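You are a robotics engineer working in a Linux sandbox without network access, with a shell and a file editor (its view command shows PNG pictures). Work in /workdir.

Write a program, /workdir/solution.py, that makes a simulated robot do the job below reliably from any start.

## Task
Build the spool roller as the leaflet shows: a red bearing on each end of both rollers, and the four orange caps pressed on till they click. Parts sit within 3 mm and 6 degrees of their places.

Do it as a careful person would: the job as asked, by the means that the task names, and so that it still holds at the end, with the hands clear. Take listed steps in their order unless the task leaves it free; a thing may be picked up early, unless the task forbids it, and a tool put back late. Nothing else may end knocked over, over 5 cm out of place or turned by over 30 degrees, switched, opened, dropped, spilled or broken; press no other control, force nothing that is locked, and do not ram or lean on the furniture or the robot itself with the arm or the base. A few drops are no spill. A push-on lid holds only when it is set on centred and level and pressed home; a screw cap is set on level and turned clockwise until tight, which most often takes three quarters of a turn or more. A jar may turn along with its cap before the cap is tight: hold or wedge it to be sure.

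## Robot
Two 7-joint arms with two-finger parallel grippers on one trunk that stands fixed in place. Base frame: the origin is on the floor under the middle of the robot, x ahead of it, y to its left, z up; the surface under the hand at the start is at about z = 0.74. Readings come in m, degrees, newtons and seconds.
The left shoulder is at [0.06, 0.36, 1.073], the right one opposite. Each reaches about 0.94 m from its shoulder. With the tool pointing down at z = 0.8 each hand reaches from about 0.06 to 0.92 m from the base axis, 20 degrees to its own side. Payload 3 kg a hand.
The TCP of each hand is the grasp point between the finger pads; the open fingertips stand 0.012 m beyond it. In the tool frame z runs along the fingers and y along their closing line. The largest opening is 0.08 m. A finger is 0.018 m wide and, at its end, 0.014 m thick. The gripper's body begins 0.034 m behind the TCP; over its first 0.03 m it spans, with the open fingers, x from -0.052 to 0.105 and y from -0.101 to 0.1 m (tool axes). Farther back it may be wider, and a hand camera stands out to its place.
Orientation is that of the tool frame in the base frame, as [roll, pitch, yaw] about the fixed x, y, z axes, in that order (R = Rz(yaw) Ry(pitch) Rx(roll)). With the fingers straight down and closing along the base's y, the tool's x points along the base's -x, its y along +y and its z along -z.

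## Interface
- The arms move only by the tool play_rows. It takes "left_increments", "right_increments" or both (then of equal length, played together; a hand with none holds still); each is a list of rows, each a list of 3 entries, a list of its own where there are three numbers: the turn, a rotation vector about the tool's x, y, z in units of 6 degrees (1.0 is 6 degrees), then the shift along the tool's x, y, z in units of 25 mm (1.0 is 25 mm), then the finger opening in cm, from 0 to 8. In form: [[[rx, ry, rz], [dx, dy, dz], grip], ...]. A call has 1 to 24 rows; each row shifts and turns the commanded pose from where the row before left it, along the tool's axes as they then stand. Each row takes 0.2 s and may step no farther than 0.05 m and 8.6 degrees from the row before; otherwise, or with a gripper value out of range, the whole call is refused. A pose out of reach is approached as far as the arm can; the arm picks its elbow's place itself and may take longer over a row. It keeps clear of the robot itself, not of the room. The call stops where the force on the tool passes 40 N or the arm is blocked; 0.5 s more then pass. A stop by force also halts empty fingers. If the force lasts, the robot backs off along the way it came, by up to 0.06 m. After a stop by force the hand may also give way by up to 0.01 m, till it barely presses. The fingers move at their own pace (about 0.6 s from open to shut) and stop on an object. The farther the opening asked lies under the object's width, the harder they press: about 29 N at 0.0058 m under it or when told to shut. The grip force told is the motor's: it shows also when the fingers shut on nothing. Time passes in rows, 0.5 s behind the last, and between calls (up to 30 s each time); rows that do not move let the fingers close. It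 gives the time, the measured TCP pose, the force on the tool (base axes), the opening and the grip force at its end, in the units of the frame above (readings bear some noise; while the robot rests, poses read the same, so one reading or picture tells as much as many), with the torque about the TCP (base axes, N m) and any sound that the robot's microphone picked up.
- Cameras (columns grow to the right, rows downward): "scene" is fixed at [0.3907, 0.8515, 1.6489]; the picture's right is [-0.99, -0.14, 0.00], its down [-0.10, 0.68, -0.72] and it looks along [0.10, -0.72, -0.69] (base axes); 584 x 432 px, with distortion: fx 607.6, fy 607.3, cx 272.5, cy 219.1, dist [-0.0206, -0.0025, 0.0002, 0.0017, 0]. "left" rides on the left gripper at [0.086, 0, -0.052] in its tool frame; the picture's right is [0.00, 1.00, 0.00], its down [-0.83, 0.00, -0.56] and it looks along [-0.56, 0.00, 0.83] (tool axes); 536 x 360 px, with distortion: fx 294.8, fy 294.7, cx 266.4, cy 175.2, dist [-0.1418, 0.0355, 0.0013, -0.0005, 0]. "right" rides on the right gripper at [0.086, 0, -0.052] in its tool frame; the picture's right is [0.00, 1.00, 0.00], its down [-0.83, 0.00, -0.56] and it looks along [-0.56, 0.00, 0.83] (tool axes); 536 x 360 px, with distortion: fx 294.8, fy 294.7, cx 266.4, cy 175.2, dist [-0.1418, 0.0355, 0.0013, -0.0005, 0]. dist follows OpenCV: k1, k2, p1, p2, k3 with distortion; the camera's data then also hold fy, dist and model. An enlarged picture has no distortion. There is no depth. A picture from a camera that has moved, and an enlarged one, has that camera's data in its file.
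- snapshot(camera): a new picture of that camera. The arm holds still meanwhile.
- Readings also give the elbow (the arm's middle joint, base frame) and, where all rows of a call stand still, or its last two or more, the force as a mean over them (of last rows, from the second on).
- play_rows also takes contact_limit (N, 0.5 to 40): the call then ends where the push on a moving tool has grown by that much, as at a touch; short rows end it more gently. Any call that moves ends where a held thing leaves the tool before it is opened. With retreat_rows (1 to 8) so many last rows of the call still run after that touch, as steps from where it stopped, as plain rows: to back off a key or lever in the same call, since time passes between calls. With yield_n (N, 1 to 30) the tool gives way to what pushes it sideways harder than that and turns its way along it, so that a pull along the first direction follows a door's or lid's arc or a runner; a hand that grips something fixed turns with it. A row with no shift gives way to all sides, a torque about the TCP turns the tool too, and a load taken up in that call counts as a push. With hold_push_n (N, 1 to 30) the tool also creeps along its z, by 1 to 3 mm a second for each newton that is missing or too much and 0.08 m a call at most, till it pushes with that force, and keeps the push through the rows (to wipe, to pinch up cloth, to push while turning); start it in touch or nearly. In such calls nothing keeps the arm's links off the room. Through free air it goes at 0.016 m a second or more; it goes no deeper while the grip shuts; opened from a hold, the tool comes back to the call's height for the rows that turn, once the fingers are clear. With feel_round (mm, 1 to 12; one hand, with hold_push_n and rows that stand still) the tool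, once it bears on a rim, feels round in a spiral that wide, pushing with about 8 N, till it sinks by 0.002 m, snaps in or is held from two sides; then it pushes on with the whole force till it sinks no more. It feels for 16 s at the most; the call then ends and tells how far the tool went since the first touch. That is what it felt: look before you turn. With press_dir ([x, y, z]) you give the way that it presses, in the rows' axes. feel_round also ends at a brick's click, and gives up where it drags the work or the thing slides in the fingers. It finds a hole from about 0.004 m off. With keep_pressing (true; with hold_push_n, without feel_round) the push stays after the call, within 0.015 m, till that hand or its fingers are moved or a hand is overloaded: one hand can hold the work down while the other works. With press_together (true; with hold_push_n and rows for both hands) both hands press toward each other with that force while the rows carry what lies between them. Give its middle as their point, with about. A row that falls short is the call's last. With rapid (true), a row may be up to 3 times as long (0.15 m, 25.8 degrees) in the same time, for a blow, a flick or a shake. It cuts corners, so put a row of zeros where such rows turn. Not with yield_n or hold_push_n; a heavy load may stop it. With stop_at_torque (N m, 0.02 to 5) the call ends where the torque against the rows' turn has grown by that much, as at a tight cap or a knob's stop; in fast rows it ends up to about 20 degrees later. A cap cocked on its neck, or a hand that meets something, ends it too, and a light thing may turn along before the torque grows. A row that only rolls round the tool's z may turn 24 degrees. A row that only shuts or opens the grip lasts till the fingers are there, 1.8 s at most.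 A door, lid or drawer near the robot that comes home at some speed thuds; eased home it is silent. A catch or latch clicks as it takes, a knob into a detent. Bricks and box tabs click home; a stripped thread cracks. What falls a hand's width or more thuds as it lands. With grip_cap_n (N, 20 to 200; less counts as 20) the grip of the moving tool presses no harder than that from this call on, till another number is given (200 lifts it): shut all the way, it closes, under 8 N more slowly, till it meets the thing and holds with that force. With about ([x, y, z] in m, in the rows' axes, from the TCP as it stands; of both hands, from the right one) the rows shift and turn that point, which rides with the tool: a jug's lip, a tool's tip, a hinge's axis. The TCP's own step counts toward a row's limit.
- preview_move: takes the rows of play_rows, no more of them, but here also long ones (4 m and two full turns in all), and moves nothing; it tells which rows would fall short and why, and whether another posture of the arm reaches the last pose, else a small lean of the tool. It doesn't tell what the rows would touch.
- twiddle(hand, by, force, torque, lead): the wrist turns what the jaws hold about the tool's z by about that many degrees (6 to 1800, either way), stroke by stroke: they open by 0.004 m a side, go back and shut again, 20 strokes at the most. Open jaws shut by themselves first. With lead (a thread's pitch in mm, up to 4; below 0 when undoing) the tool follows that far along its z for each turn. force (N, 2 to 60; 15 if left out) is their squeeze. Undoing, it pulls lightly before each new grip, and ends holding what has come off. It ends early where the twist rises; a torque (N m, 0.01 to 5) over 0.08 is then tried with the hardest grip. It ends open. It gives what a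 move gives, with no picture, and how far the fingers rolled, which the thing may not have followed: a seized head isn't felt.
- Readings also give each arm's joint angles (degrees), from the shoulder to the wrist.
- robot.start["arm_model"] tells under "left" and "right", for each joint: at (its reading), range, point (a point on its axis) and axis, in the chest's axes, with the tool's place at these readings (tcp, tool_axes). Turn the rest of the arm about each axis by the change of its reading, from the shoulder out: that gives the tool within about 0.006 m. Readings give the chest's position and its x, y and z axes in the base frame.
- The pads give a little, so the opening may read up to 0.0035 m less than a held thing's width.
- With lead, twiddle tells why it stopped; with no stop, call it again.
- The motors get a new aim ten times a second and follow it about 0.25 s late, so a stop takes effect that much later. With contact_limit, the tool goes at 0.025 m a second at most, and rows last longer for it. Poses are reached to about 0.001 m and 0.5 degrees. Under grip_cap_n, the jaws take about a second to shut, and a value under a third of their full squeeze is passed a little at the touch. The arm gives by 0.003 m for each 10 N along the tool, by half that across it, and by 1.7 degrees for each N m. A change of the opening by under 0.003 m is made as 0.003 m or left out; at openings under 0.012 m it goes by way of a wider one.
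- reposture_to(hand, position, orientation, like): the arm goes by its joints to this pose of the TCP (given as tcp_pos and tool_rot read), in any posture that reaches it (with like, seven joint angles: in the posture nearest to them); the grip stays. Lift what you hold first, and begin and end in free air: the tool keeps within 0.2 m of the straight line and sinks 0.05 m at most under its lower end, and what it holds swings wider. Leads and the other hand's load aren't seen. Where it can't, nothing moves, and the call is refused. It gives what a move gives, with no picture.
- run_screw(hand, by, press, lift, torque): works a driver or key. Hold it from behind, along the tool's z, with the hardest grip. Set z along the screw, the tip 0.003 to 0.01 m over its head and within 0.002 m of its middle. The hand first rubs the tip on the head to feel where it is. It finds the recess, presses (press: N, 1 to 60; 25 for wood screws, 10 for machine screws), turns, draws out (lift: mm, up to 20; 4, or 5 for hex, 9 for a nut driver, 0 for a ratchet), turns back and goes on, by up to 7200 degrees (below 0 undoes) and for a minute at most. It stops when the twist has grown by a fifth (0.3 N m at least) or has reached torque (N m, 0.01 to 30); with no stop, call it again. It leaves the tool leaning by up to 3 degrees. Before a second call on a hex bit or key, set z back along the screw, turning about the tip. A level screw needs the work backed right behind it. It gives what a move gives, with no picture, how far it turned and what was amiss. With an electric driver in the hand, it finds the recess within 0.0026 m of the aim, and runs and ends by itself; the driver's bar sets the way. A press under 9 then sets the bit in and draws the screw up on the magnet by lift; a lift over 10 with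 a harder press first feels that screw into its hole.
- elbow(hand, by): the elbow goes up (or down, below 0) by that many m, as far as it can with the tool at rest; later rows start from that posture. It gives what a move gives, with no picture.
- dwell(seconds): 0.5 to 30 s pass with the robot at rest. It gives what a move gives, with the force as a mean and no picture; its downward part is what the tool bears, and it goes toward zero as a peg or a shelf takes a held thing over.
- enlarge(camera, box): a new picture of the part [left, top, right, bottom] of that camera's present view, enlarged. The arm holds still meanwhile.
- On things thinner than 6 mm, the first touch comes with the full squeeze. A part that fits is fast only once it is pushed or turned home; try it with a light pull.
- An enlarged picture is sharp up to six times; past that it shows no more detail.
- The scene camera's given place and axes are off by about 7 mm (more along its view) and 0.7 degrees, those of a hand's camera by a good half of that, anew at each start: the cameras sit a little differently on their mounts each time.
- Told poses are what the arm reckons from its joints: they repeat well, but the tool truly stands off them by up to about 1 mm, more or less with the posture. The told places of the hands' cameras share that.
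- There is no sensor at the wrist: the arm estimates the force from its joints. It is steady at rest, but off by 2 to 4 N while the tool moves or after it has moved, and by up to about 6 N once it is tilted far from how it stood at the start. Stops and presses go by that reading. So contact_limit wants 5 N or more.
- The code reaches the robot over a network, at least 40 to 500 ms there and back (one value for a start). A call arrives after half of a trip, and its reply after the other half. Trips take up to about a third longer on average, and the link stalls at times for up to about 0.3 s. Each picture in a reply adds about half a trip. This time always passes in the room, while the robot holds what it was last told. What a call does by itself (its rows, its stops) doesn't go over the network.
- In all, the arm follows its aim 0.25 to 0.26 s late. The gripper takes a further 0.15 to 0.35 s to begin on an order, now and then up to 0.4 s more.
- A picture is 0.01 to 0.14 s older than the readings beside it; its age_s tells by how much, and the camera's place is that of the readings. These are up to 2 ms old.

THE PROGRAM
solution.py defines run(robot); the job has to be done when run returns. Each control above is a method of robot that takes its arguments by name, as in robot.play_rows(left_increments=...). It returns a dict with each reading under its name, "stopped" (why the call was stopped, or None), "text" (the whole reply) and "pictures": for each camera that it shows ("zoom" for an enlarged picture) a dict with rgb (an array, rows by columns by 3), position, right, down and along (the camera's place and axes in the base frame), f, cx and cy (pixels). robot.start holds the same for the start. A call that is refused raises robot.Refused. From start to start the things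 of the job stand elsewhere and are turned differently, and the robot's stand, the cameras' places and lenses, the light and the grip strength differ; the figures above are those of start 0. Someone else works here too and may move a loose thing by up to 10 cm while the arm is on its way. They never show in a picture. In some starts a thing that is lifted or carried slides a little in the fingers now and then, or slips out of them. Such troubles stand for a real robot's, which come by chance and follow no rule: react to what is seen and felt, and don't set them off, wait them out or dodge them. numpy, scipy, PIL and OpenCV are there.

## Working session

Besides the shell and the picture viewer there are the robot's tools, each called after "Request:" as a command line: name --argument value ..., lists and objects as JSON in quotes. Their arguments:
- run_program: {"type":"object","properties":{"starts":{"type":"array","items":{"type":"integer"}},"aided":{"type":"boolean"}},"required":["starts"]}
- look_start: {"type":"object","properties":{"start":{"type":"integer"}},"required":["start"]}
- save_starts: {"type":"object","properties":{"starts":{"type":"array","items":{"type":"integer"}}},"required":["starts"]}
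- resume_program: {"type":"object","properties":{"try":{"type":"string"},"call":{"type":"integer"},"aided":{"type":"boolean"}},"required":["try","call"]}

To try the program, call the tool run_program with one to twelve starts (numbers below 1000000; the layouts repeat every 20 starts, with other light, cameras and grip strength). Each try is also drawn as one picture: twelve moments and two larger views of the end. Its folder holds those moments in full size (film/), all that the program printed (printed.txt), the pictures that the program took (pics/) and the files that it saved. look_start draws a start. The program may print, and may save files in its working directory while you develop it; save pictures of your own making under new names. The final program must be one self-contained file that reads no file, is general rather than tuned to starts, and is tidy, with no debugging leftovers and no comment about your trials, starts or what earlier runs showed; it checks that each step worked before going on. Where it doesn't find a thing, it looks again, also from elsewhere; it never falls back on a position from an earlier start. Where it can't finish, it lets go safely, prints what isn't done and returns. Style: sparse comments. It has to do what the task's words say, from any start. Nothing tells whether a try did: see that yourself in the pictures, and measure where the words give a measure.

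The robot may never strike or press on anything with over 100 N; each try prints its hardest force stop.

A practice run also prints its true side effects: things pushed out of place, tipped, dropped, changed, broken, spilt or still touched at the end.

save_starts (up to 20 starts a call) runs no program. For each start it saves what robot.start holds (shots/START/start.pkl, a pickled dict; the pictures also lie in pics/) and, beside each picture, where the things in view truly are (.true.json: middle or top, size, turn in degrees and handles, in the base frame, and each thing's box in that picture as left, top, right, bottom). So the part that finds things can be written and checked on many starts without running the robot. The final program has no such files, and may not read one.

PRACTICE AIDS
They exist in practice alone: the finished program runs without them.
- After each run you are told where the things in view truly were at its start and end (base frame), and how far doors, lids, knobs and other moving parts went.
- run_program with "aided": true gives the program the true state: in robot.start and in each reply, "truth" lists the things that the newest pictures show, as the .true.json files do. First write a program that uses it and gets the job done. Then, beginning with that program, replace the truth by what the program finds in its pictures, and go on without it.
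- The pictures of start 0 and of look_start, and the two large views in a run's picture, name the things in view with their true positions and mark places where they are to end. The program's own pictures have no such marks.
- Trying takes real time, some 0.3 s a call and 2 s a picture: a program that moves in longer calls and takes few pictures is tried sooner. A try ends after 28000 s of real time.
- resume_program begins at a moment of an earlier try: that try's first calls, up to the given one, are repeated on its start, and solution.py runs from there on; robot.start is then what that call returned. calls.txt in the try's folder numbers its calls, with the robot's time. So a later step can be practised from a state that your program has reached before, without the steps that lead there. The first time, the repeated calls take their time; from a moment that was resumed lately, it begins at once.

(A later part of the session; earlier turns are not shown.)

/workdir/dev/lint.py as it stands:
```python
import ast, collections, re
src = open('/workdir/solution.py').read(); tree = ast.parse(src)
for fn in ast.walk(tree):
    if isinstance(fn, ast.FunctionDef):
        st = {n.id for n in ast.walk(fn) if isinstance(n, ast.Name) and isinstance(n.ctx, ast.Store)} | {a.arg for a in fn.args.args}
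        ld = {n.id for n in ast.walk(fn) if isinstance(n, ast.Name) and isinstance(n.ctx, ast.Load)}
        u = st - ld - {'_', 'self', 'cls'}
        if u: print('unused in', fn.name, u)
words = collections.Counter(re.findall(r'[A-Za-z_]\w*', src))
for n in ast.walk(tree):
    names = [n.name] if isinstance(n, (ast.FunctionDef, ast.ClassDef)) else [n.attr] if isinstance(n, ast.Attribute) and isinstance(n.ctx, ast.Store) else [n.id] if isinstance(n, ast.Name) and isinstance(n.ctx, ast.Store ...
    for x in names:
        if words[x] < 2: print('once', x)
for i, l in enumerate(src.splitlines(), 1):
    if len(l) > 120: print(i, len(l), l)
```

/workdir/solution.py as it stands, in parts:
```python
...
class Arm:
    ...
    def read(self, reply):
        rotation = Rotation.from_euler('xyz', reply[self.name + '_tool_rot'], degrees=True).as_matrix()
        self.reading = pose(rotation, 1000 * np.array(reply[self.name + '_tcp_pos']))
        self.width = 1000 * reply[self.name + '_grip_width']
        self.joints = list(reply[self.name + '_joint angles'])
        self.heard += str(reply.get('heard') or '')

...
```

```bash
cd /workdir && wc -l solution.py && python3 dev/lint.py; grep -n "DBG\|open(\|pickle" solution.py | head; python3 -c "import ast;ast.parse(open('solution.py').read())" && echo ok
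```

```text
1446 solution.py
unused in solids {'T', 'view'}
once run
ok
```

Request:
run_program --starts '[1000,1001,1002,1003,1004,1005,1006,1007,1008,1009,1010,1011]'

```text
start 1000: the program ran to its end; ended at 499 s after 336 calls; force stops 0; side effects: none; picture: runs/037_start1000/film.png
truly, at the start (base frame, m): white roller middle [0.66, 0.125, 0.771], turned -178.0 degrees; white roller middle [0.66, -0.285, 0.771], turned -178.0 degrees; red ball bearing middle [0.585, 0.07, 0.765], turned -180.0 degrees; red ball bearing middle [0.585, 0.15, 0.765], turned -180.0 degrees; red ball bearing middle [0.585, -0.23, 0.765], turned -180.0 degrees; red ball bearing middle [0.585, -0.31, 0.765], turned -180.0 degrees; orange bearing cap middle [0.452, 0.064, 0.757], turned -158.0 degrees; orange bearing cap middle [0.489, 0.222, 0.758], turned 58.0 degrees; orange bearing cap middle [0.537, -0.241, 0.758], turned 161.0 degrees; orange bearing cap middle [0.486, -0.316, 0.758], turned -37.0 degrees; black roller frame middle [0.58, -0.08, 0.769], turned -90.0 degrees; spool roller kit board middle [0.58, -0.08, 0.753], turned -90.0 degrees; blue cloth middle [0.764, 0.365, 0.763], its own corners [[0.687, 0.389, 0.741], [0.694, 0.276, 0.747], [0.841, 0.399, 0.741], [0.748, 0.427, 0.758]], 21% lying open; leaflet middle [0.876, -0.1, 0.873], turned -106.0 degrees
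truly, at the end (base frame, m): white roller middle [0.622, -0.081, 0.78], turned -180.0 degrees; white roller middle [0.538, -0.079, 0.78], turned -180.0 degrees; red ball bearing middle [0.538, -0.031, 0.78], turned -176.0 degrees; red ball bearing middle [0.622, -0.031, 0.78], turned 2.0 degrees; red ball bearing middle [0.538, -0.129, 0.78], turned -161.0 degrees; red ball bearing middle [0.622, -0.129, 0.78], turned 154.0 degrees; orange bearing cap middle [0.538, -0.129, 0.787], turned 90.0 degrees; orange bearing cap middle [0.622, -0.129, 0.787], turned 90.0 degrees; orange bearing cap middle [0.622, -0.03, 0.787], turned -89.0 degrees; orange bearing cap middle [0.538, -0.031, 0.787], turned -90.0 degrees; black roller frame middle [0.58, -0.08, 0.769], turned -90.0 degrees; spool roller kit board middle [0.58, -0.08, 0.753], turned -90.0 degrees; blue cloth middle [0.764, 0.365, 0.763], its own corners [[0.687, 0.389, 0.741], [0.694, 0.276, 0.747], [0.841, 0.399, 0.741], [0.748, 0.427, 0.758]], 21% lying open; leaflet middle [0.876, -0.1, 0.873], turned -106.0 degrees
The spool roller is built.

start 1001: the program ran to its end; ended at 505 s after 347 calls; force stops 0; side effects: none; picture: runs/037_start1001/film.png
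truly, at the start (base frame, m): white roller middle [0.51, 0.075, 0.771], turned -178.0 degrees; white roller middle [0.51, -0.335, 0.771], turned -178.0 degrees; red ball bearing middle [0.435, 0.02, 0.765], turned 180.0 degrees; red ball bearing middle [0.435, 0.1, 0.765], turned 180.0 degrees; red ball bearing middle [0.435, -0.28, 0.765], turned 180.0 degrees; red ball bearing middle [0.435, -0.36, 0.765], turned 180.0 degrees; orange bearing cap middle [0.296, -0.131, 0.753], turned 179.0 degrees; orange bearing cap middle [0.417, 0.176, 0.758], turned 96.0 degrees; orange bearing cap middle [0.334, -0.289, 0.758], turned -88.0 degrees; orange bearing cap middle [0.31, -0.349, 0.758], turned 170.0 degrees; black roller frame middle [0.43, -0.13, 0.769], turned -90.0 degrees; spool roller kit board middle [0.43, -0.13, 0.753], turned -90.0 degrees; leaflet middle [0.716, -0.126, 0.873], turned -95.0 degrees; blue cloth middle [0.614, 0.315, 0.763], its own corners [[0.537, 0.339, 0.741], [0.544, 0.226, 0.747], [0.691, 0.349, 0.741], [0.598, 0.377, 0.758]], 21% lying open
truly, at the end (base frame, m): white roller middle [0.388, -0.129, 0.78], turned 0.0 degrees; white roller middle [0.472, -0.129, 0.78], turned 0.0 degrees; red ball bearing middle [0.388, -0.081, 0.78], turned -1.0 degrees; red ball bearing middle [0.472, -0.081, 0.78], turned 1.0 degrees; red ball bearing middle [0.472, -0.179, 0.78], turned -170.0 degrees; red ball bearing middle [0.388, -0.18, 0.78], turned -177.0 degrees; orange bearing cap middle [0.388, -0.081, 0.787], turned -90.0 degrees; orange bearing cap middle [0.388, -0.18, 0.787], turned 90.0 degrees; orange bearing cap middle [0.472, -0.18, 0.787], turned 90.0 degrees; orange bearing cap middle [0.472, -0.081, 0.787], turned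 -90.0 degrees; black roller frame middle [0.43, -0.13, 0.769], turned -90.0 degrees; spool roller kit board middle [0.43, -0.13, 0.753], turned -90.0 degrees; leaflet middle [0.716, -0.126, 0.873], turned -95.0 degrees; blue cloth middle [0.614, 0.315, 0.763], its own corners [[0.537, 0.339, 0.741], [0.544, 0.226, 0.747], [0.691, 0.349, 0.741], [0.598, 0.377, 0.758]], 21% lying open
The spool roller is built.

start 1002: the program ran to its end; ended at 552 s after 311 calls; force stops 0; side effects: none; picture: runs/037_start1002/film.png
truly, at the start (base frame, m): white roller middle [0.56, 0.175, 0.771], turned -178.0 degrees; white roller middle [0.56, -0.235, 0.771], turned -178.0 degrees; red ball bearing middle [0.485, 0.12, 0.765], turned -180.0 degrees; red ball bearing middle [0.485, 0.2, 0.765], turned -180.0 degrees; red ball bearing middle [0.485, -0.18, 0.765], turned -180.0 degrees; red ball bearing middle [0.485, -0.26, 0.765], turned -180.0 degrees; orange bearing cap middle [0.342, 0.084, 0.754], turned 180.0 degrees; orange bearing cap middle [0.355, 0.226, 0.758], turned -146.0 degrees; orange bearing cap middle [0.366, -0.189, 0.758], turned 179.0 degrees; orange bearing cap middle [0.333, -0.336, 0.753], turned 178.0 degrees; leaflet middle [0.766, -0.143, 0.873], turned -102.0 degrees; blue cloth middle [0.664, 0.415, 0.763], its own corners [[0.587, 0.439, 0.741], [0.594, 0.326, 0.747], [0.741, 0.449, 0.741], [0.648, 0.477, 0.758]], 21% lying open; black roller frame middle [0.48, -0.03, 0.769], turned -90.0 degrees; spool roller kit board middle [0.48, -0.03, 0.753], turned -90.0 degrees
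truly, at the end (base frame, m): white roller middle [0.438, -0.029, 0.78], turned 1.0 degrees; white roller middle [0.522, -0.029, 0.78], turned 1.0 degrees; red ball bearing middle [0.438, 0.019, 0.78], turned -1.0 degrees; red ball bearing middle [0.522, 0.02, 0.78], turned -30.0 degrees; red ball bearing middle [0.439, -0.079, 0.78], turned 163.0 degrees; red ball bearing middle [0.522, -0.079, 0.78], turned 76.0 degrees; orange bearing cap middle [0.438, -0.079, 0.787], turned 90.0 degrees; orange bearing cap middle [0.522, -0.079, 0.787], turned 91.0 degrees; orange bearing cap middle [0.522, 0.02, 0.787], turned -90.0 degrees; orange bearing cap middle [0.438, 0.019, 0.787], turned -89.0 degrees; leaflet middle [0.766, -0.143, 0.873], turned -102.0 degrees; blue cloth middle [0.664, 0.415, 0.763], its own corners [[0.587, 0.439, 0.741], [0.594, 0.326, 0.747], [0.741, 0.449, 0.741], [0.648, 0.477, 0.758]], 21% lying open; black roller frame middle [0.48, -0.03, 0.769], turned -90.0 degrees; spool roller kit board middle [0.48, -0.03, 0.753], turned -90.0 degrees
The spool roller is built.

start 1003: the program ran to its end; ended at 604 s after 391 calls; force stops 0; side effects: none; picture: runs/037_start1003/film.png
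truly, at the start (base frame, m): white roller middle [0.51, 0.125, 0.771], turned -177.0 degrees; white roller middle [0.51, -0.285, 0.771], turned -177.0 degrees; red ball bearing middle [0.435, 0.07, 0.765], turned -179.0 degrees; red ball bearing middle [0.435, 0.15, 0.765], turned -179.0 degrees; red ball bearing middle [0.435, -0.23, 0.765], turned -179.0 degrees; red ball bearing middle [0.435, -0.31, 0.765], turned -179.0 degrees; orange bearing cap middle [0.309, 0.083, 0.758], turned 171.0 degrees; orange bearing cap middle [0.435, 0.181, 0.758], turned 82.0 degrees; orange bearing cap middle [0.28, -0.239, 0.752], turned 142.0 degrees; orange bearing cap middle [0.324, -0.314, 0.758], turned 121.0 degrees; blue cloth middle [0.614, 0.365, 0.763], its own corners [[0.537, 0.388, 0.741], [0.544, 0.276, 0.747], [0.691, 0.399, 0.741], [0.598, 0.426, 0.758]], 21% lying open; leaflet middle [0.722, 0.007, 0.873], turned -82.0 degrees; black roller frame middle [0.43, -0.08, 0.769], turned -90.0 degrees; spool roller kit board middle [0.43, -0.08, 0.753], turned -90.0 degrees
truly, at the end (base frame, m): white roller middle [0.388, -0.081, 0.78], turned 0.0 degrees; white roller middle [0.472, -0.08, 0.78], turned 0.0 degrees; red ball bearing middle [0.472, -0.129, 0.78], turned 172.0 degrees; red ball bearing middle [0.388, -0.13, 0.78], turned 174.0 degrees; orange bearing cap middle [0.472, -0.129, 0.787], turned 90.0 degrees; orange bearing cap middle [0.388, -0.13, 0.787], turned 90.0 degrees; orange bearing cap middle [0.388, -0.031, 0.787], turned -90.0 degrees; orange bearing cap middle [0.472, -0.031, 0.787], turned -90.0 degrees; blue cloth middle [0.614, 0.365, 0.763], its own corners [[0.537, 0.388, 0.741], [0.544, 0.276, 0.747], [0.691, 0.399,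 0.741], [0.598, 0.426, 0.758]], 21% lying open; leaflet middle [0.722, 0.007, 0.873], turned -82.0 degrees; black roller frame middle [0.43, -0.08, 0.769], turned -90.0 degrees; spool roller kit board middle [0.43, -0.08, 0.753], turned -90.0 degrees
Starting a step over: the left arm cannot reach its goal.
Starting a step over: a cap slipped out of the left hand.
The spool roller is built.

start 1004: the program ran to its end; ended at 490 s after 309 calls; force stops 0; side effects: none; picture: runs/037_start1004/film.png
truly, at the start (base frame, m): white roller middle [0.61, 0.275, 0.771], turned -178.0 degrees; white roller middle [0.61, -0.135, 0.771], turned -178.0 degrees; red ball bearing middle [0.535, 0.22, 0.765], turned 180.0 degrees; red ball bearing middle [0.535, 0.3, 0.765], turned 180.0 degrees; red ball bearing middle [0.535, -0.08, 0.765], turned 180.0 degrees; red ball bearing middle [0.535, -0.16, 0.765], turned 180.0 degrees; orange bearing cap middle [0.451, 0.187, 0.758], turned 21.0 degrees; orange bearing cap middle [0.442, 0.327, 0.758], turned -132.0 degrees; orange bearing cap middle [0.481, -0.095, 0.758], turned -151.0 degrees; orange bearing cap middle [0.487, -0.209, 0.758], turned 12.0 degrees; leaflet middle [0.795, -0.01, 0.873], turned -93.0 degrees; blue cloth middle [0.714, 0.515, 0.763], its own corners [[0.637, 0.538, 0.741], [0.644, 0.426, 0.747], [0.791, 0.549, 0.741], [0.698, 0.576, 0.758]], 21% lying open; black roller frame middle [0.53, 0.07, 0.769], turned -90.0 degrees; spool roller kit board middle [0.53, 0.07, 0.753], turned -90.0 degrees
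truly, at the end (base frame, m): white roller middle [0.488, 0.07, 0.78], turned -180.0 degrees; white roller middle [0.572, 0.071, 0.78], turned -180.0 degrees; red ball bearing middle [0.488, 0.119, 0.78], turned -176.0 degrees; red ball bearing middle [0.572, 0.119, 0.78], turned -142.0 degrees; red ball bearing middle [0.572, 0.021, 0.78], turned 175.0 degrees; orange bearing cap middle [0.488, 0.02, 0.787], turned 90.0 degrees; orange bearing cap middle [0.572, 0.021, 0.787], turned 90.0 degrees; orange bearing cap middle [0.488, 0.119, 0.787], turned -90.0 degrees; orange bearing cap middle [0.572, 0.119, 0.787], turned -90.0 degrees; leaflet middle [0.795, -0.01, 0.873], turned -93.0 degrees; blue cloth middle [0.714, 0.515, 0.763], its own corners [[0.637, 0.538, 0.741], [0.644, 0.426, 0.747], [0.791, 0.549, 0.741], [0.698, 0.576, 0.758]], 21% lying open; black roller frame middle [0.53, 0.07, 0.769], turned -90.0 degrees; spool roller kit board middle [0.53, 0.07, 0.753], turned -90.0 degrees
The spool roller is built.

start 1005: the program ran to its end; ended at 545 s after 362 calls; force stops 1, the hardest at 49 N; side effects: none; picture: runs/037_start1005/film.png
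truly, at the start (base frame, m): white roller middle [0.61, 0.125, 0.771], turned -178.0 degrees; white roller middle [0.61, -0.285, 0.771], turned -178.0 degrees; red ball bearing middle [0.535, 0.07, 0.765], turned 180.0 degrees; red ball bearing middle [0.535, 0.15, 0.765], turned 180.0 degrees; red ball bearing middle [0.535, -0.23, 0.765], turned 180.0 degrees; red ball bearing middle [0.535, -0.31, 0.765], turned 180.0 degrees; orange bearing cap middle [0.519, 0.021, 0.758], turned 89.0 degrees; orange bearing cap middle [0.434, 0.166, 0.758], turned -76.0 degrees; orange bearing cap middle [0.422, -0.24, 0.758], turned 6.0 degrees; orange bearing cap middle [0.481, -0.345, 0.758], turned 85.0 degrees; black roller frame middle [0.53, -0.08, 0.769], turned -90.0 degrees; spool roller kit board middle [0.53, -0.08, 0.753], turned -90.0 degrees; leaflet middle [0.824, -0.135, 0.873], turned -84.0 degrees; blue cloth middle [0.714, 0.365, 0.763], its own corners [[0.637, 0.389, 0.741], [0.644, 0.276, 0.747], [0.791, 0.399, 0.741], [0.698, 0.427, 0.758]], 21% lying open
truly, at the end (base frame, m): white roller middle [0.488, -0.079, 0.78], turned 0.0 degrees; white roller middle [0.571, -0.079, 0.78], turned 0.0 degrees; red ball bearing middle [0.571, -0.031, 0.78], turned 2.0 degrees; red ball bearing middle [0.487, -0.031, 0.78], turned -2.0 degrees; red ball bearing middle [0.571, -0.129, 0.78], turned 174.0 degrees; red ball bearing middle [0.488, -0.129, 0.78], turned 176.0 degrees; orange bearing cap middle [0.488, -0.129, 0.787], turned 91.0 degrees; orange bearing cap middle [0.572, -0.129, 0.787], turned 90.0 degrees; orange bearing cap middle [0.488, -0.031, 0.787], turned -90.0 degrees; orange bearing cap middle [0.572, -0.031, 0.787], turned -90.0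 degrees; black roller frame middle [0.53, -0.08, 0.769], turned -90.0 degrees; spool roller kit board middle [0.53, -0.08, 0.753], turned -90.0 degrees; leaflet middle [0.824, -0.135, 0.873], turned -84.0 degrees; blue cloth middle [0.714, 0.365, 0.763], its own corners [[0.637, 0.389, 0.741], [0.644, 0.276, 0.747], [0.791, 0.399, 0.741], [0.698, 0.427, 0.758]], 21% lying open
Starting a step over: the right arm was stopped on its way.
The spool roller is built.

start 1006: the program ran to its end; ended at 747 s after 441 calls; force stops 0; side effects: none; picture: runs/037_start1006/film.png
truly, at the start (base frame, m): white roller middle [0.66, 0.175, 0.771], turned -179.0 degrees; white roller middle [0.66, -0.235, 0.771], turned -179.0 degrees; red ball bearing middle [0.585, 0.12, 0.765], turned 179.0 degrees; red ball bearing middle [0.585, 0.2, 0.765], turned 179.0 degrees; red ball bearing middle [0.585, -0.18, 0.765], turned 179.0 degrees; red ball bearing middle [0.585, -0.26, 0.765], turned 179.0 degrees; orange bearing cap middle [0.462, 0.074, 0.758], turned 129.0 degrees; orange bearing cap middle [0.444, 0.264, 0.755], turned -180.0 degrees; orange bearing cap middle [0.5, -0.195, 0.758], turned 176.0 degrees; orange bearing cap middle [0.623, -0.276, 0.758], turned 177.0 degrees; black roller frame middle [0.58, -0.03, 0.769], turned -90.0 degrees; spool roller kit board middle [0.58, -0.03, 0.753], turned -90.0 degrees; leaflet middle [0.88, -0.067, 0.873], turned -93.0 degrees; blue cloth middle [0.764, 0.415, 0.763], its own corners [[0.687, 0.439, 0.741], [0.694, 0.326, 0.747], [0.841, 0.449, 0.741], [0.748, 0.477, 0.758]], 21% lying open
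truly, at the end (base frame, m): white roller middle [0.538, -0.029, 0.78], turned 0.0 degrees; white roller middle [0.621, -0.029, 0.78], turned 0.0 degrees; red ball bearing middle [0.538, 0.019, 0.78], turned 0.0 degrees; red ball bearing middle [0.621, 0.019, 0.78], turned 1.0 degrees; red ball bearing middle [0.621, -0.079, 0.78], turned 173.0 degrees; red ball bearing middle [0.538, -0.079, 0.78], turned 172.0 degrees; orange bearing cap middle [0.621, -0.079, 0.787], turned 90.0 degrees; orange bearing cap middle [0.537, -0.079, 0.787], turned 90.0 degrees; orange bearing cap middle [0.537, 0.019, 0.787], turned -90.0 degrees; orange bearing cap middle [0.621, 0.019, 0.787], turned -90.0 degrees; black roller frame middle [0.579, -0.03, 0.769], turned -90.0 degrees; spool roller kit board middle [0.58, -0.03, 0.753], turned -90.0 degrees; leaflet middle [0.88, -0.067, 0.873], turned -93.0 degrees; blue cloth middle [0.764, 0.415, 0.763], its own corners [[0.687, 0.439, 0.741], [0.694, 0.326, 0.747], [0.841, 0.449, 0.741], [0.748, 0.477, 0.758]], 21% lying open
Starting a step over: the left arm was stopped on its way.
Starting a step over: a cap slipped out of the right hand.
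Starting a step over: a cap slipped out of the left hand.
Starting a step over: a cap is no longer where it was.
The spool roller is built.

start 1007: the program ran to its end; ended at 556 s after 324 calls; force stops 0; side effects: none; picture: runs/037_start1007/film.png
truly, at the start (base frame, m): white roller middle [0.56, 0.075, 0.771], turned -179.0 degrees; white roller middle [0.56, -0.335, 0.771], turned -179.0 degrees; red ball bearing middle [0.485, 0.1, 0.765], turned 179.0 degrees; red ball bearing middle [0.485, -0.28, 0.765], turned 179.0 degrees; red ball bearing middle [0.485, -0.36, 0.765], turned 179.0 degrees; orange bearing cap middle [0.387, 0.019, 0.758], turned -164.0 degrees; orange bearing cap middle [0.318, 0.188, 0.746], turned 174.0 degrees; orange bearing cap middle [0.422, -0.294, 0.758], turned -52.0 degrees; orange bearing cap middle [0.441, -0.393, 0.758], turned 107.0 degrees; blue cloth middle [0.664, 0.315, 0.763], its own corners [[0.587, 0.339, 0.741], [0.594, 0.226, 0.747], [0.741, 0.349, 0.741], [0.648, 0.377, 0.758]], 21% lying open; black roller frame middle [0.48, -0.13, 0.769], turned -90.0 degrees; spool roller kit board middle [0.48, -0.13, 0.753], turned -90.0 degrees; leaflet middle [0.766, -0.18, 0.873], turned -80.0 degrees
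truly, at the end (base frame, m): white roller middle [0.438, -0.129, 0.78], turned 0.0 degrees; white roller middle [0.522, -0.129, 0.78], turned 0.0 degrees; red ball bearing middle [0.438, -0.081, 0.78], turned 0.0 degrees; red ball bearing middle [0.522, -0.179, 0.78], turned 174.0 degrees; red ball bearing middle [0.438, -0.18, 0.78], turned 172.0 degrees; orange bearing cap middle [0.522, -0.18, 0.787], turned 90.0 degrees; orange bearing cap middle [0.438, -0.18, 0.787], turned 90.0 degrees; orange bearing cap middle [0.438, -0.081, 0.787], turned -90.0 degrees; orange bearing cap middle [0.522, -0.081, 0.787], turned -90.0 degrees; blue cloth middle [0.664, 0.315, 0.763], its own corners [[0.587, 0.339, 0.741], [0.594, 0.226, 0.747], [0.741, 0.349, 0.741], [0.648, 0.377, 0.758]], 21% lying open; black roller frame middle [0.48, -0.13, 0.769], turned -90.0 degrees; spool roller kit board middle [0.48, -0.13, 0.753], turned -90.0 degrees; leaflet middle [0.766, -0.18, 0.873], turned -80.0 degrees
Starting a step over: the left hand missed a cap.
The spool roller is built.

start 1008: the program ran to its end; ended at 445 s after 300 calls; force stops 0; side effects: none; picture: runs/037_start1008/film.png
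truly, at the start (base frame, m): white roller middle [0.56, 0.225, 0.771], turned -178.0 degrees; white roller middle [0.56, -0.185, 0.771], turned -178.0 degrees; red ball bearing middle [0.485, 0.17, 0.765], turned -179.0 degrees; red ball bearing middle [0.485, 0.25, 0.765], turned -179.0 degrees; red ball bearing middle [0.485, -0.13, 0.765], turned -179.0 degrees; red ball bearing middle [0.485, -0.21, 0.765], turned -179.0 degrees; orange bearing cap middle [0.524, 0.138, 0.758], turned 107.0 degrees; orange bearing cap middle [0.437, 0.307, 0.758], turned 136.0 degrees; orange bearing cap middle [0.41, -0.13, 0.764], turned -90.0 degrees; orange bearing cap middle [0.34, -0.222, 0.754], turned 180.0 degrees; blue cloth middle [0.664, 0.465, 0.763], its own corners [[0.587, 0.488, 0.741], [0.594, 0.376, 0.747], [0.741, 0.499, 0.741], [0.648, 0.526, 0.758]], 21% lying open; leaflet middle [0.766, 0.144, 0.873], turned -96.0 degrees; black roller frame middle [0.48, 0.02, 0.769], turned -90.0 degrees; spool roller kit board middle [0.48, 0.02, 0.753], turned -90.0 degrees
truly, at the end (base frame, m): white roller middle [0.438, 0.02, 0.78], turned 0.0 degrees; white roller middle [0.522, 0.021, 0.78], turned -180.0 degrees; red ball bearing middle [0.521, 0.069, 0.78], turned -8.0 degrees; red ball bearing middle [0.438, 0.069, 0.78], turned -1.0 degrees; red ball bearing middle [0.522, -0.029, 0.78], turned 178.0 degrees; red ball bearing middle [0.438, -0.03, 0.78], turned 161.0 degrees; orange bearing cap middle [0.522, 0.069, 0.787], turned -90.0 degrees; orange bearing cap middle [0.438, -0.03, 0.787], turned 90.0 degrees; orange bearing cap middle [0.522, -0.03, 0.787], turned -90.0 degrees; orange bearing cap middle [0.438, 0.069, 0.787], turned -90.0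 degrees; blue cloth middle [0.664, 0.465, 0.763], its own corners [[0.587, 0.488, 0.741], [0.594, 0.376, 0.747], [0.741, 0.499, 0.741], [0.648, 0.526, 0.758]], 21% lying open; leaflet middle [0.766, 0.144, 0.873], turned -96.0 degrees; black roller frame middle [0.48, 0.02, 0.769], turned -90.0 degrees; spool roller kit board middle [0.48, 0.02, 0.753], turned -90.0 degrees
The spool roller is built.

start 1009: the program ran to its end; ended at 522 s after 312 calls; force stops 0; side effects: none; picture: runs/037_start1009/film.png
truly, at the start (base frame, m): white roller middle [0.56, 0.175, 0.771], turned -179.0 degrees; white roller middle [0.56, -0.235, 0.771], turned -179.0 degrees; red ball bearing middle [0.485, 0.12, 0.765], turned 179.0 degrees; red ball bearing middle [0.485, 0.2, 0.765], turned 179.0 degrees; red ball bearing middle [0.485, -0.18, 0.765], turned 179.0 degrees; red ball bearing middle [0.485, -0.26, 0.765], turned 179.0 degrees; orange bearing cap middle [0.367, 0.09, 0.758], turned -119.0 degrees; orange bearing cap middle [0.511, 0.294, 0.757], turned 90.0 degrees; orange bearing cap middle [0.381, -0.183, 0.758], turned -48.0 degrees; orange bearing cap middle [0.496, -0.287, 0.758], turned 91.0 degrees; blue cloth middle [0.664, 0.415, 0.763], its own corners [[0.587, 0.438, 0.741], [0.594, 0.326, 0.747], [0.741, 0.449, 0.741], [0.648, 0.476, 0.758]], 21% lying open; black roller frame middle [0.48, -0.03, 0.769], turned -90.0 degrees; spool roller kit board middle [0.48, -0.03, 0.753], turned -90.0 degrees; leaflet middle [0.767, 0.04, 0.873], turned -97.0 degrees
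truly, at the end (base frame, m): white roller middle [0.438, -0.029, 0.78], turned 0.0 degrees; white roller middle [0.521, -0.029, 0.78], turned 0.0 degrees; red ball bearing middle [0.522, 0.019, 0.78], turned 1.0 degrees; red ball bearing middle [0.438, 0.019, 0.78], turned -1.0 degrees; red ball bearing middle [0.521, -0.08, 0.78], turned 175.0 degrees; red ball bearing middle [0.438, -0.079, 0.78], turned 175.0 degrees; orange bearing cap middle [0.521, -0.079, 0.787], turned 90.0 degrees; orange bearing cap middle [0.437, -0.079, 0.787], turned 90.0 degrees; orange bearing cap middle [0.437, 0.019, 0.787], turned -90.0 degrees; orange bearing cap middle [0.521, 0.019, 0.787], turned -90.0 degrees; blue cloth middle [0.664, 0.415, 0.763], its own corners [[0.587, 0.438, 0.741], [0.594, 0.326, 0.747], [0.741, 0.449, 0.741], [0.648, 0.476, 0.758]], 21% lying open; black roller frame middle [0.479, -0.03, 0.769], turned -90.0 degrees; spool roller kit board middle [0.48, -0.03, 0.753], turned -90.0 degrees; leaflet middle [0.767, 0.04, 0.873], turned -97.0 degrees
The spool roller is built.

start 1010: the program ran to its end; ended at 493 s after 311 calls; force stops 0; side effects: none; picture: runs/037_start1010/film.png
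truly, at the start (base frame, m): white roller middle [0.66, 0.125, 0.771], turned -178.0 degrees; white roller middle [0.66, -0.285, 0.771], turned -178.0 degrees; red ball bearing middle [0.585, 0.07, 0.765], turned 180.0 degrees; red ball bearing middle [0.585, 0.15, 0.765], turned 180.0 degrees; red ball bearing middle [0.585, -0.23, 0.765], turned 180.0 degrees; red ball bearing middle [0.585, -0.31, 0.765], turned 180.0 degrees; orange bearing cap middle [0.508, 0.036, 0.758], turned -88.0 degrees; orange bearing cap middle [0.484, 0.17, 0.758], turned 1.0 degrees; orange bearing cap middle [0.51, -0.23, 0.764], turned -90.0 degrees; orange bearing cap middle [0.51, -0.358, 0.758], turned -146.0 degrees; black roller frame middle [0.58, -0.08, 0.769], turned -90.0 degrees; spool roller kit board middle [0.58, -0.08, 0.753], turned -90.0 degrees; blue cloth middle [0.764, 0.365, 0.763], its own corners [[0.687, 0.389, 0.741], [0.694, 0.276, 0.747], [0.841, 0.399, 0.741], [0.748, 0.427, 0.758]], 21% lying open
truly, at the end (base frame, m): white roller middle [0.538, -0.081, 0.78], turned -180.0 degrees; white roller middle [0.622, -0.079, 0.78], turned 1.0 degrees; red ball bearing middle [0.622, -0.03, 0.78], turned 0.0 degrees; red ball bearing middle [0.538, -0.031, 0.78], turned 1.0 degrees; red ball bearing middle [0.539, -0.129, 0.78], turned 3.0 degrees; red ball bearing middle [0.622, -0.129, 0.78], turned 178.0 degrees; orange bearing cap middle [0.538, -0.129, 0.787], turned 90.0 degrees; orange bearing cap middle [0.622, -0.03, 0.787], turned 90.0 degrees; orange bearing cap middle [0.622, -0.129, 0.787], turned -90.0 degrees; orange bearing cap middle [0.538, -0.031, 0.787], turned -90.0 degrees; black roller frame middle [0.58, -0.08, 0.769], turned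 -90.0 degrees; spool roller kit board middle [0.58, -0.08, 0.753], turned -90.0 degrees; blue cloth middle [0.764, 0.365, 0.763], its own corners [[0.687, 0.389, 0.741], [0.694, 0.276, 0.747], [0.841, 0.399, 0.741], [0.748, 0.427, 0.758]], 21% lying open
Starting a step over: a bearing slipped out of the left hand.
The spool roller is built.

start 1011: the program ran to its end; ended at 495 s after 315 calls; force stops 0; side effects: none; picture: runs/037_start1011/film.png
truly, at the start (base frame, m): white roller middle [0.56, 0.275, 0.771], turned -177.0 degrees; white roller middle [0.56, -0.135, 0.771], turned -177.0 degrees; red ball bearing middle [0.485, 0.22, 0.765], turned -179.0 degrees; red ball bearing middle [0.485, 0.3, 0.765], turned -179.0 degrees; red ball bearing middle [0.485, -0.08, 0.765], turned -179.0 degrees; red ball bearing middle [0.485, -0.16, 0.765], turned -179.0 degrees; orange bearing cap middle [0.386, 0.205, 0.758], turned -5.0 degrees; orange bearing cap middle [0.394, 0.364, 0.758], turned 1.0 degrees; orange bearing cap middle [0.334, -0.084, 0.746], turned 169.0 degrees; orange bearing cap middle [0.39, -0.193, 0.758], turned 20.0 degrees; black roller frame middle [0.48, 0.07, 0.769], turned -90.0 degrees; spool roller kit board middle [0.48, 0.07, 0.753], turned -90.0 degrees; leaflet middle [0.761, 0.162, 0.873], turned -101.0 degrees; blue cloth middle [0.664, 0.515, 0.763], its own corners [[0.587, 0.539, 0.741], [0.594, 0.426, 0.747], [0.741, 0.549, 0.741], [0.648, 0.577, 0.758]], 21% lying open
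truly, at the end (base frame, m): white roller middle [0.438, 0.071, 0.78], turned 0.0 degrees; white roller middle [0.522, 0.071, 0.78], turned 0.0 degrees; red ball bearing middle [0.438, 0.119, 0.78], turned 0.0 degrees; red ball bearing middle [0.522, 0.119, 0.78], turned 1.0 degrees; red ball bearing middle [0.521, 0.021, 0.78], turned 171.0 degrees; red ball bearing middle [0.438, 0.021, 0.78], turned 172.0 degrees; orange bearing cap middle [0.521, 0.021, 0.787], turned 90.0 degrees; orange bearing cap middle [0.437, 0.021, 0.787], turned 90.0 degrees; orange bearing cap middle [0.437, 0.119, 0.787], turned -90.0 degrees; orange bearing cap middle [0.521, 0.12, 0.787], turned -90.0 degrees; black roller frame middle [0.479, 0.07, 0.769], turned -90.0 degrees; spool roller kit board middle [0.48, 0.07, 0.753], turned -90.0 degrees; leaflet middle [0.761, 0.162, 0.873], turned -101.0 degrees; blue cloth middle [0.664, 0.515, 0.763], its own corners [[0.587, 0.539, 0.741], [0.594, 0.426, 0.747], [0.741, 0.549, 0.741], [0.648, 0.577, 0.758]], 21% lying open
The spool roller is built.
```

```bash
cd /workdir; ls runs/037_start1005 | head; grep -n -i "stop" runs/037_start1005/calls.txt | cut -c1-260 | head -30; echo; grep -n -i "stop" runs/037_start1006/calls.txt | cut -c1-260 | head -30; head -5 runs/037_start1005/calls.txt | cut -c1-300
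```

```text
calls.txt
film
film.png
pics
printed.txt
solution.py

1 2.8 s play_rows
2 5.0 s play_rows
3 5.1 s enlarge
4 7.7 s play_rows
5 7.8 s enlarge
```

View /workdir/runs/037_start1003/film.png

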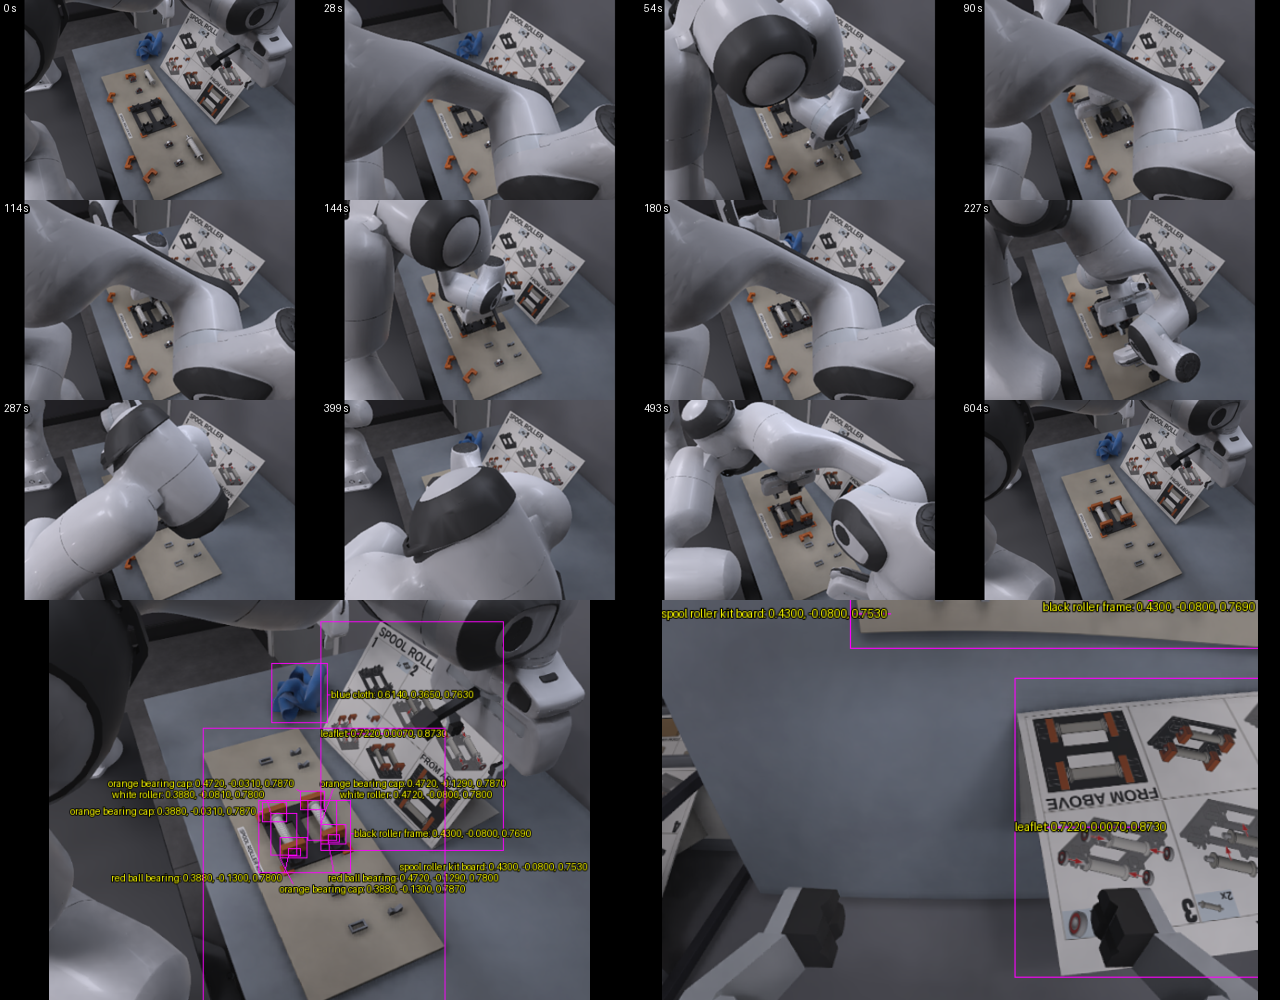

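```bash
cd /workdir && cp solution.py dev/final_037.py && cp -r src dev/src_bak_037 && cat dev/build.sh && cat dev/lg.sh && cat src/c_arm.py
```

```text
#!/bin/bash
cd /workdir
if [ "$1" = final ]; then for f in src/*.py; do cat $f; echo; done | grep -v '# DBG' | python3 -c "import sys,re; print(re.sub(r'\n{4,}','\n\n\n',sys.stdin.read()).rstrip())" > solution.py
else (for f in src/*.py; do cat $f; echo; done; cat dev/dbg.py; echo "MAXT = ${1:-3}"; [ -n "$2" ] && cat $2) > solution.py; fi
python3 -c "import time;t=time.time();exec(open('solution.py').read());print('ok',round(time.time()-t,1))"; wc -l solution.py
#!/bin/bash
grep -v '^   ?' /workdir/runs/$1/log.txt | sed 's/stopped in row.* f \[/f [/; s/  */ /g; s/<run_path>.//' | cut -c1-${W:-170}
# ---------------------------------------------------------------- free space

def surface(corners, gap):
    low, high = corners.min(0), corners.max(0)
    grid = block(*(np.linspace(a, b, int((b - a) / gap) + 2) for a, b in zip(low, high)))
    return grid[(np.isclose(grid, low) | np.isclose(grid, high)).any(1)]


FINGER_POINTS = np.concatenate([surface(b, 2.5) for b in finger_blocks(0)[:2]])
BODY_POINTS = np.concatenate([surface(b, 9) for b in gripper_blocks(0)[4:]])


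def gripper_points(opening):
    finger = FINGER_POINTS + (0, opening / 2, 0)
    return np.concatenate([finger, finger * (1, -1, 1), BODY_POINTS])


def grippers_apart(A, opening_a, B, opening_b):
    points = apply(inv(A) @ B, gripper_points(opening_b))
    return min(np.maximum(b.min(0) - points, points - b.max(0)).max(1).min() for b in gripper_blocks(opening_a))


class Terrain:
    """The height of everything on the table, on a grid of millimetres."""
    ORIGIN, SIZE = np.array([-450, -800]), np.array([900, 1600])

    def __init__(self, solids, leaflet_foot):
        x = np.arange(self.SIZE[0])[:, None] + self.ORIGIN[0]
        self.height = (np.clip((x - leaflet_foot) / 0.48, 0, 270) + TABLE_Z).astype(np.float32)
        board = block((-BOARD_X, BOARD_X), (-BOARD_Y, BOARD_Y), (0,))
        clutter = [block((100, 300), (352 * s, 560 * s), (60,)) for s in SIDES]
        for solid in [board, *clutter, *PLATE, *SADDLES, *STOPS, *RESTS, *solids]:
            cells = solid[:, :2] - self.ORIGIN
            low, high = np.clip([cells.min(0) - 1, cells.max(0) + 2], 0, self.SIZE).astype(int)
            if (high > low).all():
                patch = self.height[low[0]:high[0], low[1]:high[1]]
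                inside = draw([(cells - low)[:, ::-1]], (high - low)[::-1]) > 0
                patch[inside] = np.maximum(patch[inside], solid[:, 2].max())
        self.grown = {}

    def under(self, points, margin):
        if margin not in self.grown:
            disc = cv2.getStructuringElement(cv2.MORPH_ELLIPSE, (2 * margin + 1,) * 2)
            self.grown[margin] = cv2.dilate(self.height, disc)
        i, j = np.clip(np.round(points[:, :2] - self.ORIGIN), 0, self.SIZE - 1).astype(int).T
        return self.grown[margin][i, j]

    def clearance(self, points, margin):
        """How far the points are above whatever lies within the margin of them."""
        return (points[:, 2] - self.under(points, margin)).min()


# ---------------------------------------------------------------- the arms

class Trouble(Exception):
    pass


def raised(T, height):
    return shift(z=height) @ T


def viewpoint(target, reach, heading, pitch):
    """The tool's pose from which its camera looks at the target."""
    seen = CAMERA[:3, 3] + reach * CAMERA[:3, 2]
    return shift(*target) @ turn('z', heading) @ turn('y', pitch) @ DOWN @ shift(*-seen)


class Arm:
    def __init__(self, robot, name, side):
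        self.robot, self.name, self.side = robot, name, side
        self.lens = robot.start['pictures'][name]
        self.kit, self.mount, self.gains = np.eye(4), np.eye(4), np.full(3, 1 / 150, np.float32)
        self.opening, self.load, self.held_width = 80, None, 0
        self.heard = ''
        self.read(robot.start)
        self.aim = self.home = self.reading
        self.posture = self.joints

    def read(self, reply):
        rotation = Rotation.from_euler('xyz', reply[self.name + '_tool_rot'], degrees=True).as_matrix()
        self.reading = pose(rotation, 1000 * np.array(reply[self.name + '_tcp_pos']))
        self.width = 1000 * reply[self.name + '_grip_width']
        self.joints = list(reply[self.name + '_joint angles'])
        self.force = np.array(reply[self.name + '_ft_force'])  # DBG
        self.heard += str(reply.get('heard') or '')
        if reply.get('heard') or reply.get('stopped') and 'as was asked' not in reply['stopped']: log(self.name, 'heard', reply.get('heard'), 'stop', str(reply.get('stopped'))[:150], 'f', self.force, 't', reply['time'])  # DBG

    @property
    def tool(self):
        return inv(self.kit) @ self.reading

    @property
    def flipped(self):
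        """A shoulder or wrist that has turned over, as it may close to the trunk, soon runs into its limits."""
        return abs(self.joints[0]) > 125 or abs(self.joints[4]) > 120

    @property
    def carried(self):
        return moved(self.tool, self.load.body) if self.load else []

    @property
    def points(self):
        load = [np.concatenate(self.load.body)] if self.load else []
        return np.concatenate([gripper_points(max(self.opening, self.width)), *load])

    def twist(self, T):
        """The tool's turn about the vertical, counted from the middle of the wrist's range, and its lean."""
        R = T @ inv(DOWN) @ turn('z', 75 * self.side)
        _, _, z, w = Rotation.from_matrix(R[:3, :3]).as_quat(canonical=True)
        angle = np.degrees(2 * np.arctan2(z, w))
        return angle, between(np.eye(4), R @ turn('z', -angle))[3:]

    def strain(self, T):
        return abs(self.twist(T)[0])

    def route(self, goal, terrain):
        """Up as far as needed, across without passing the wrist's limit, and down."""
        a, b = (np.r_[T[:3, 3], np.hstack(self.twist(T))] for T in (inv(self.kit) @ self.aim, goal))
        count = int(max(np.linalg.norm(b[:3] - a[:3]) / 40, np.linalg.norm(b[3:] - a[3:]) / 7.5)) + 1
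        path = [nudge(np.r_[v[:3], v[4:]]) @ turn('z', v[3] - 75 * self.side) @ DOWN
                for v in np.linspace(a, b, count + 1)]
        if terrain is None:
            return path[1:]
        clouds = [apply(T, self.points) for T in path]
        level = 10 + max(T[2, 3] + (np.maximum(terrain.under(c, 20), 26) - c[:, 2]).max() for T, c in zip(path, clouds))
        return [raised(T, max(0, level - T[2, 3])) for T in path] + [goal]

    def rows(self, path, stride, swing=8):
        rows, here = [], self.aim
        for goal in path:
            d = between(here, self.kit @ goal)
            if abs(d).max() < 0.05:
                continue
            count = int(max(np.linalg.norm(d[:3]) / stride, np.linalg.norm(d[3:]) / swing)) + 1
            for i in range(count):
                step = Rotation.from_rotvec(-d[3:] * i / count, degrees=True).apply(d[:3]) / count
                rows.append([(d[3:] / count / 6).tolist(), (step / 25).tolist(), self.opening / 10])
            here = self.kit @ goal
        return rows

    def reaches(self, path):
        thinned = path[:-3][::len(path) // 16 + 1] + path[-3:]
        rows = self.rows(thinned, 1000, 170)
        if not rows:
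            return True
        try:
            text = self.robot.preview_move(**{self.name + '_increments': rows})['text']
        except self.robot.Refused:
            return False
        if 'fall short' in text: log('   preview', text[:200])  # DBG
        return 'fall short' not in text

    def play(self, rows, **limits):
        return self.take_in(self.robot.play_rows(**{self.name + '_increments': rows}, **limits))

    def take_in(self, reply):
        self.read(reply)
        if reply['stopped']:
            self.aim = self.reading
        if self.load and self.width < self.held_width - 5:
            name, self.load = self.load.model.name, None
            raise Trouble(f'a {name} slipped out of the {self.name} hand')
        return bool(reply['stopped'])

    def follow(self, path, stride=45, rest=0, **limits):
        """Moves along the path and tells whether something stopped the tool."""
        rows = self.rows(path, stride) + [[[0, 0, 0], [0, 0, 0], self.opening / 10]] * rest
        for i in range(0, len(rows), 24):
            done = rows[i:i + 24]
            for spin, step, _ in done:
                self.aim = self.aim @ nudge(np.r_[25 * np.array(step), 6 * np.array(spin)])
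            if self.play(done, **limits):
                return True
        return False

    def go(self, *path):
        """A move through free air that ends slowly. The aim is only reckoned, so it is drawn toward the reading."""
        last = between(path[-1], path[-2] if len(path) > 1 else inv(self.kit) @ self.aim)
        if np.linalg.norm(last[:3]) > 14:
            path = (*path[:-1], path[-1] @ nudge(last * 6 / np.linalg.norm(last[:3])), path[-1])
        for _ in range(3):
            if self.follow(path, rest=2):
                raise Trouble(f'the {self.name} arm was stopped on its way')
            error = between(self.aim, self.reading)
            if np.linalg.norm(error[:3]) < 3 and np.linalg.norm(error[3:]) < 2:
                self.aim = self.aim @ nudge(0.4 * error)
                return
            log(self.name, 'go error', error, self.joints)  # DBG
            self.aim, path = self.reading, path[-1:]
        raise Trouble(f'the {self.name} arm cannot reach its goal')

    def reposture(self, goal):
        """Goes to the goal in a posture like the one at the start, if there is a way."""
        T = self.aim = self.kit @ goal
        log(self.name, 'reposture from', self.tool[:3, 3], self.joints)  # DBG
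        angles = Rotation.from_matrix(T[:3, :3]).as_euler('xyz', degrees=True)
        try:
            self.take_in(self.robot.reposture_to(hand=self.name, position=(T[:3, 3] / 1000).tolist(),
                                                 orientation=angles.tolist(), like=self.posture))
        except self.robot.Refused:
            self.aim = self.reading
            log('reposture refused')  # DBG
        log('   to', self.joints)  # DBG

    def touch(self, goal, force, stride=10):
        """Moves until the push has grown by force. Gives how far the tool stayed short of the goal."""
        way = unit(goal[:3, 3] - self.tool[:3, 3])
        self.follow([goal], stride, contact_limit=force)
        return (goal[:3, 3] - self.tool[:3, 3]) @ way

    def feel_round(self):
        self.play([[[0, 0, 0], [0, 0, 0], self.opening / 10]] * 2, hold_push_n=8, feel_round=2.5)
        self.aim = self.reading

    def jaws(self, opening):
        self.opening = opening
        if opening > 0:
            self.load = None
        self.play([[[0, 0, 0], [0, 0, 0], opening / 10]])

    def put_down(self, goal):
        self.touch(goal, 6)
        self.jaws(min(80, self.width + 12))
        self.go(raised(self.tool, 35))

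    def grip(self, model, place, width):
        self.jaws(0)
        log(self.name, 'grip', model.name, 'w', self.width, 'for', width)  # DBG
        if not -4 < self.width - width < 1.5:
            self.jaws(min(80, width + 12))
            raise Trouble(f'the {self.name} hand missed a {model.name}')
        self.load, self.held_width = Part(model, inv(self.tool) @ place), self.width

    def picture(self, box):
        zoom = self.robot.enlarge(camera=self.name, box=[int(round(b)) for b in box])
        note_truth(zoom)  # DBG
        zoom = zoom['pictures']['zoom']
        return View(self, zoom['rgb'], zoom['f'], (zoom['cx'], zoom['cy']))

    def look(self, point=None, span=0):
        """A picture of everything in view, or one that is about span wide around the point."""
        size = np.array(self.lens['rgb'].shape[1::-1])
        if point is None:
            return self.picture([0, 0, *size])
        p = apply(inv(self.tool @ CAMERA @ self.mount), point)
        flat = p[:2] / p[2]
        centre = flat * (1 - 0.12 * min(1, flat @ flat)) * self.lens['f'] + (self.lens['cx'], self.lens['cy'])
        half = size / 2 * np.clip(span * self.lens['f'] / p[2] / size[0], 0.2, 1)
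        centre = np.clip(centre, half, size - half)
        return self.picture([*(centre - half), *(centre + half)])

    def look_sharp(self):
        """Everything in view at twice the resolution, pieced together from four pictures."""
        size = np.array(self.lens['rgb'].shape[1::-1])
        f, whole = 1.8 * self.lens['f'], np.zeros((2 * size[1], 2 * size[0], 3), np.float32)
        for corner in itertools.product((0, 0.46), repeat=2):
            tile = self.picture([*(size * corner), *(size * corner + 0.54 * size)])
            matrix = np.c_[np.eye(2) * f / tile.f, size - tile.centre * f / tile.f]
            cv2.warpAffine(tile.rgb, matrix, tuple(2 * size), whole, borderMode=cv2.BORDER_TRANSPARENT)
        return View(self, whole, f, size)
```

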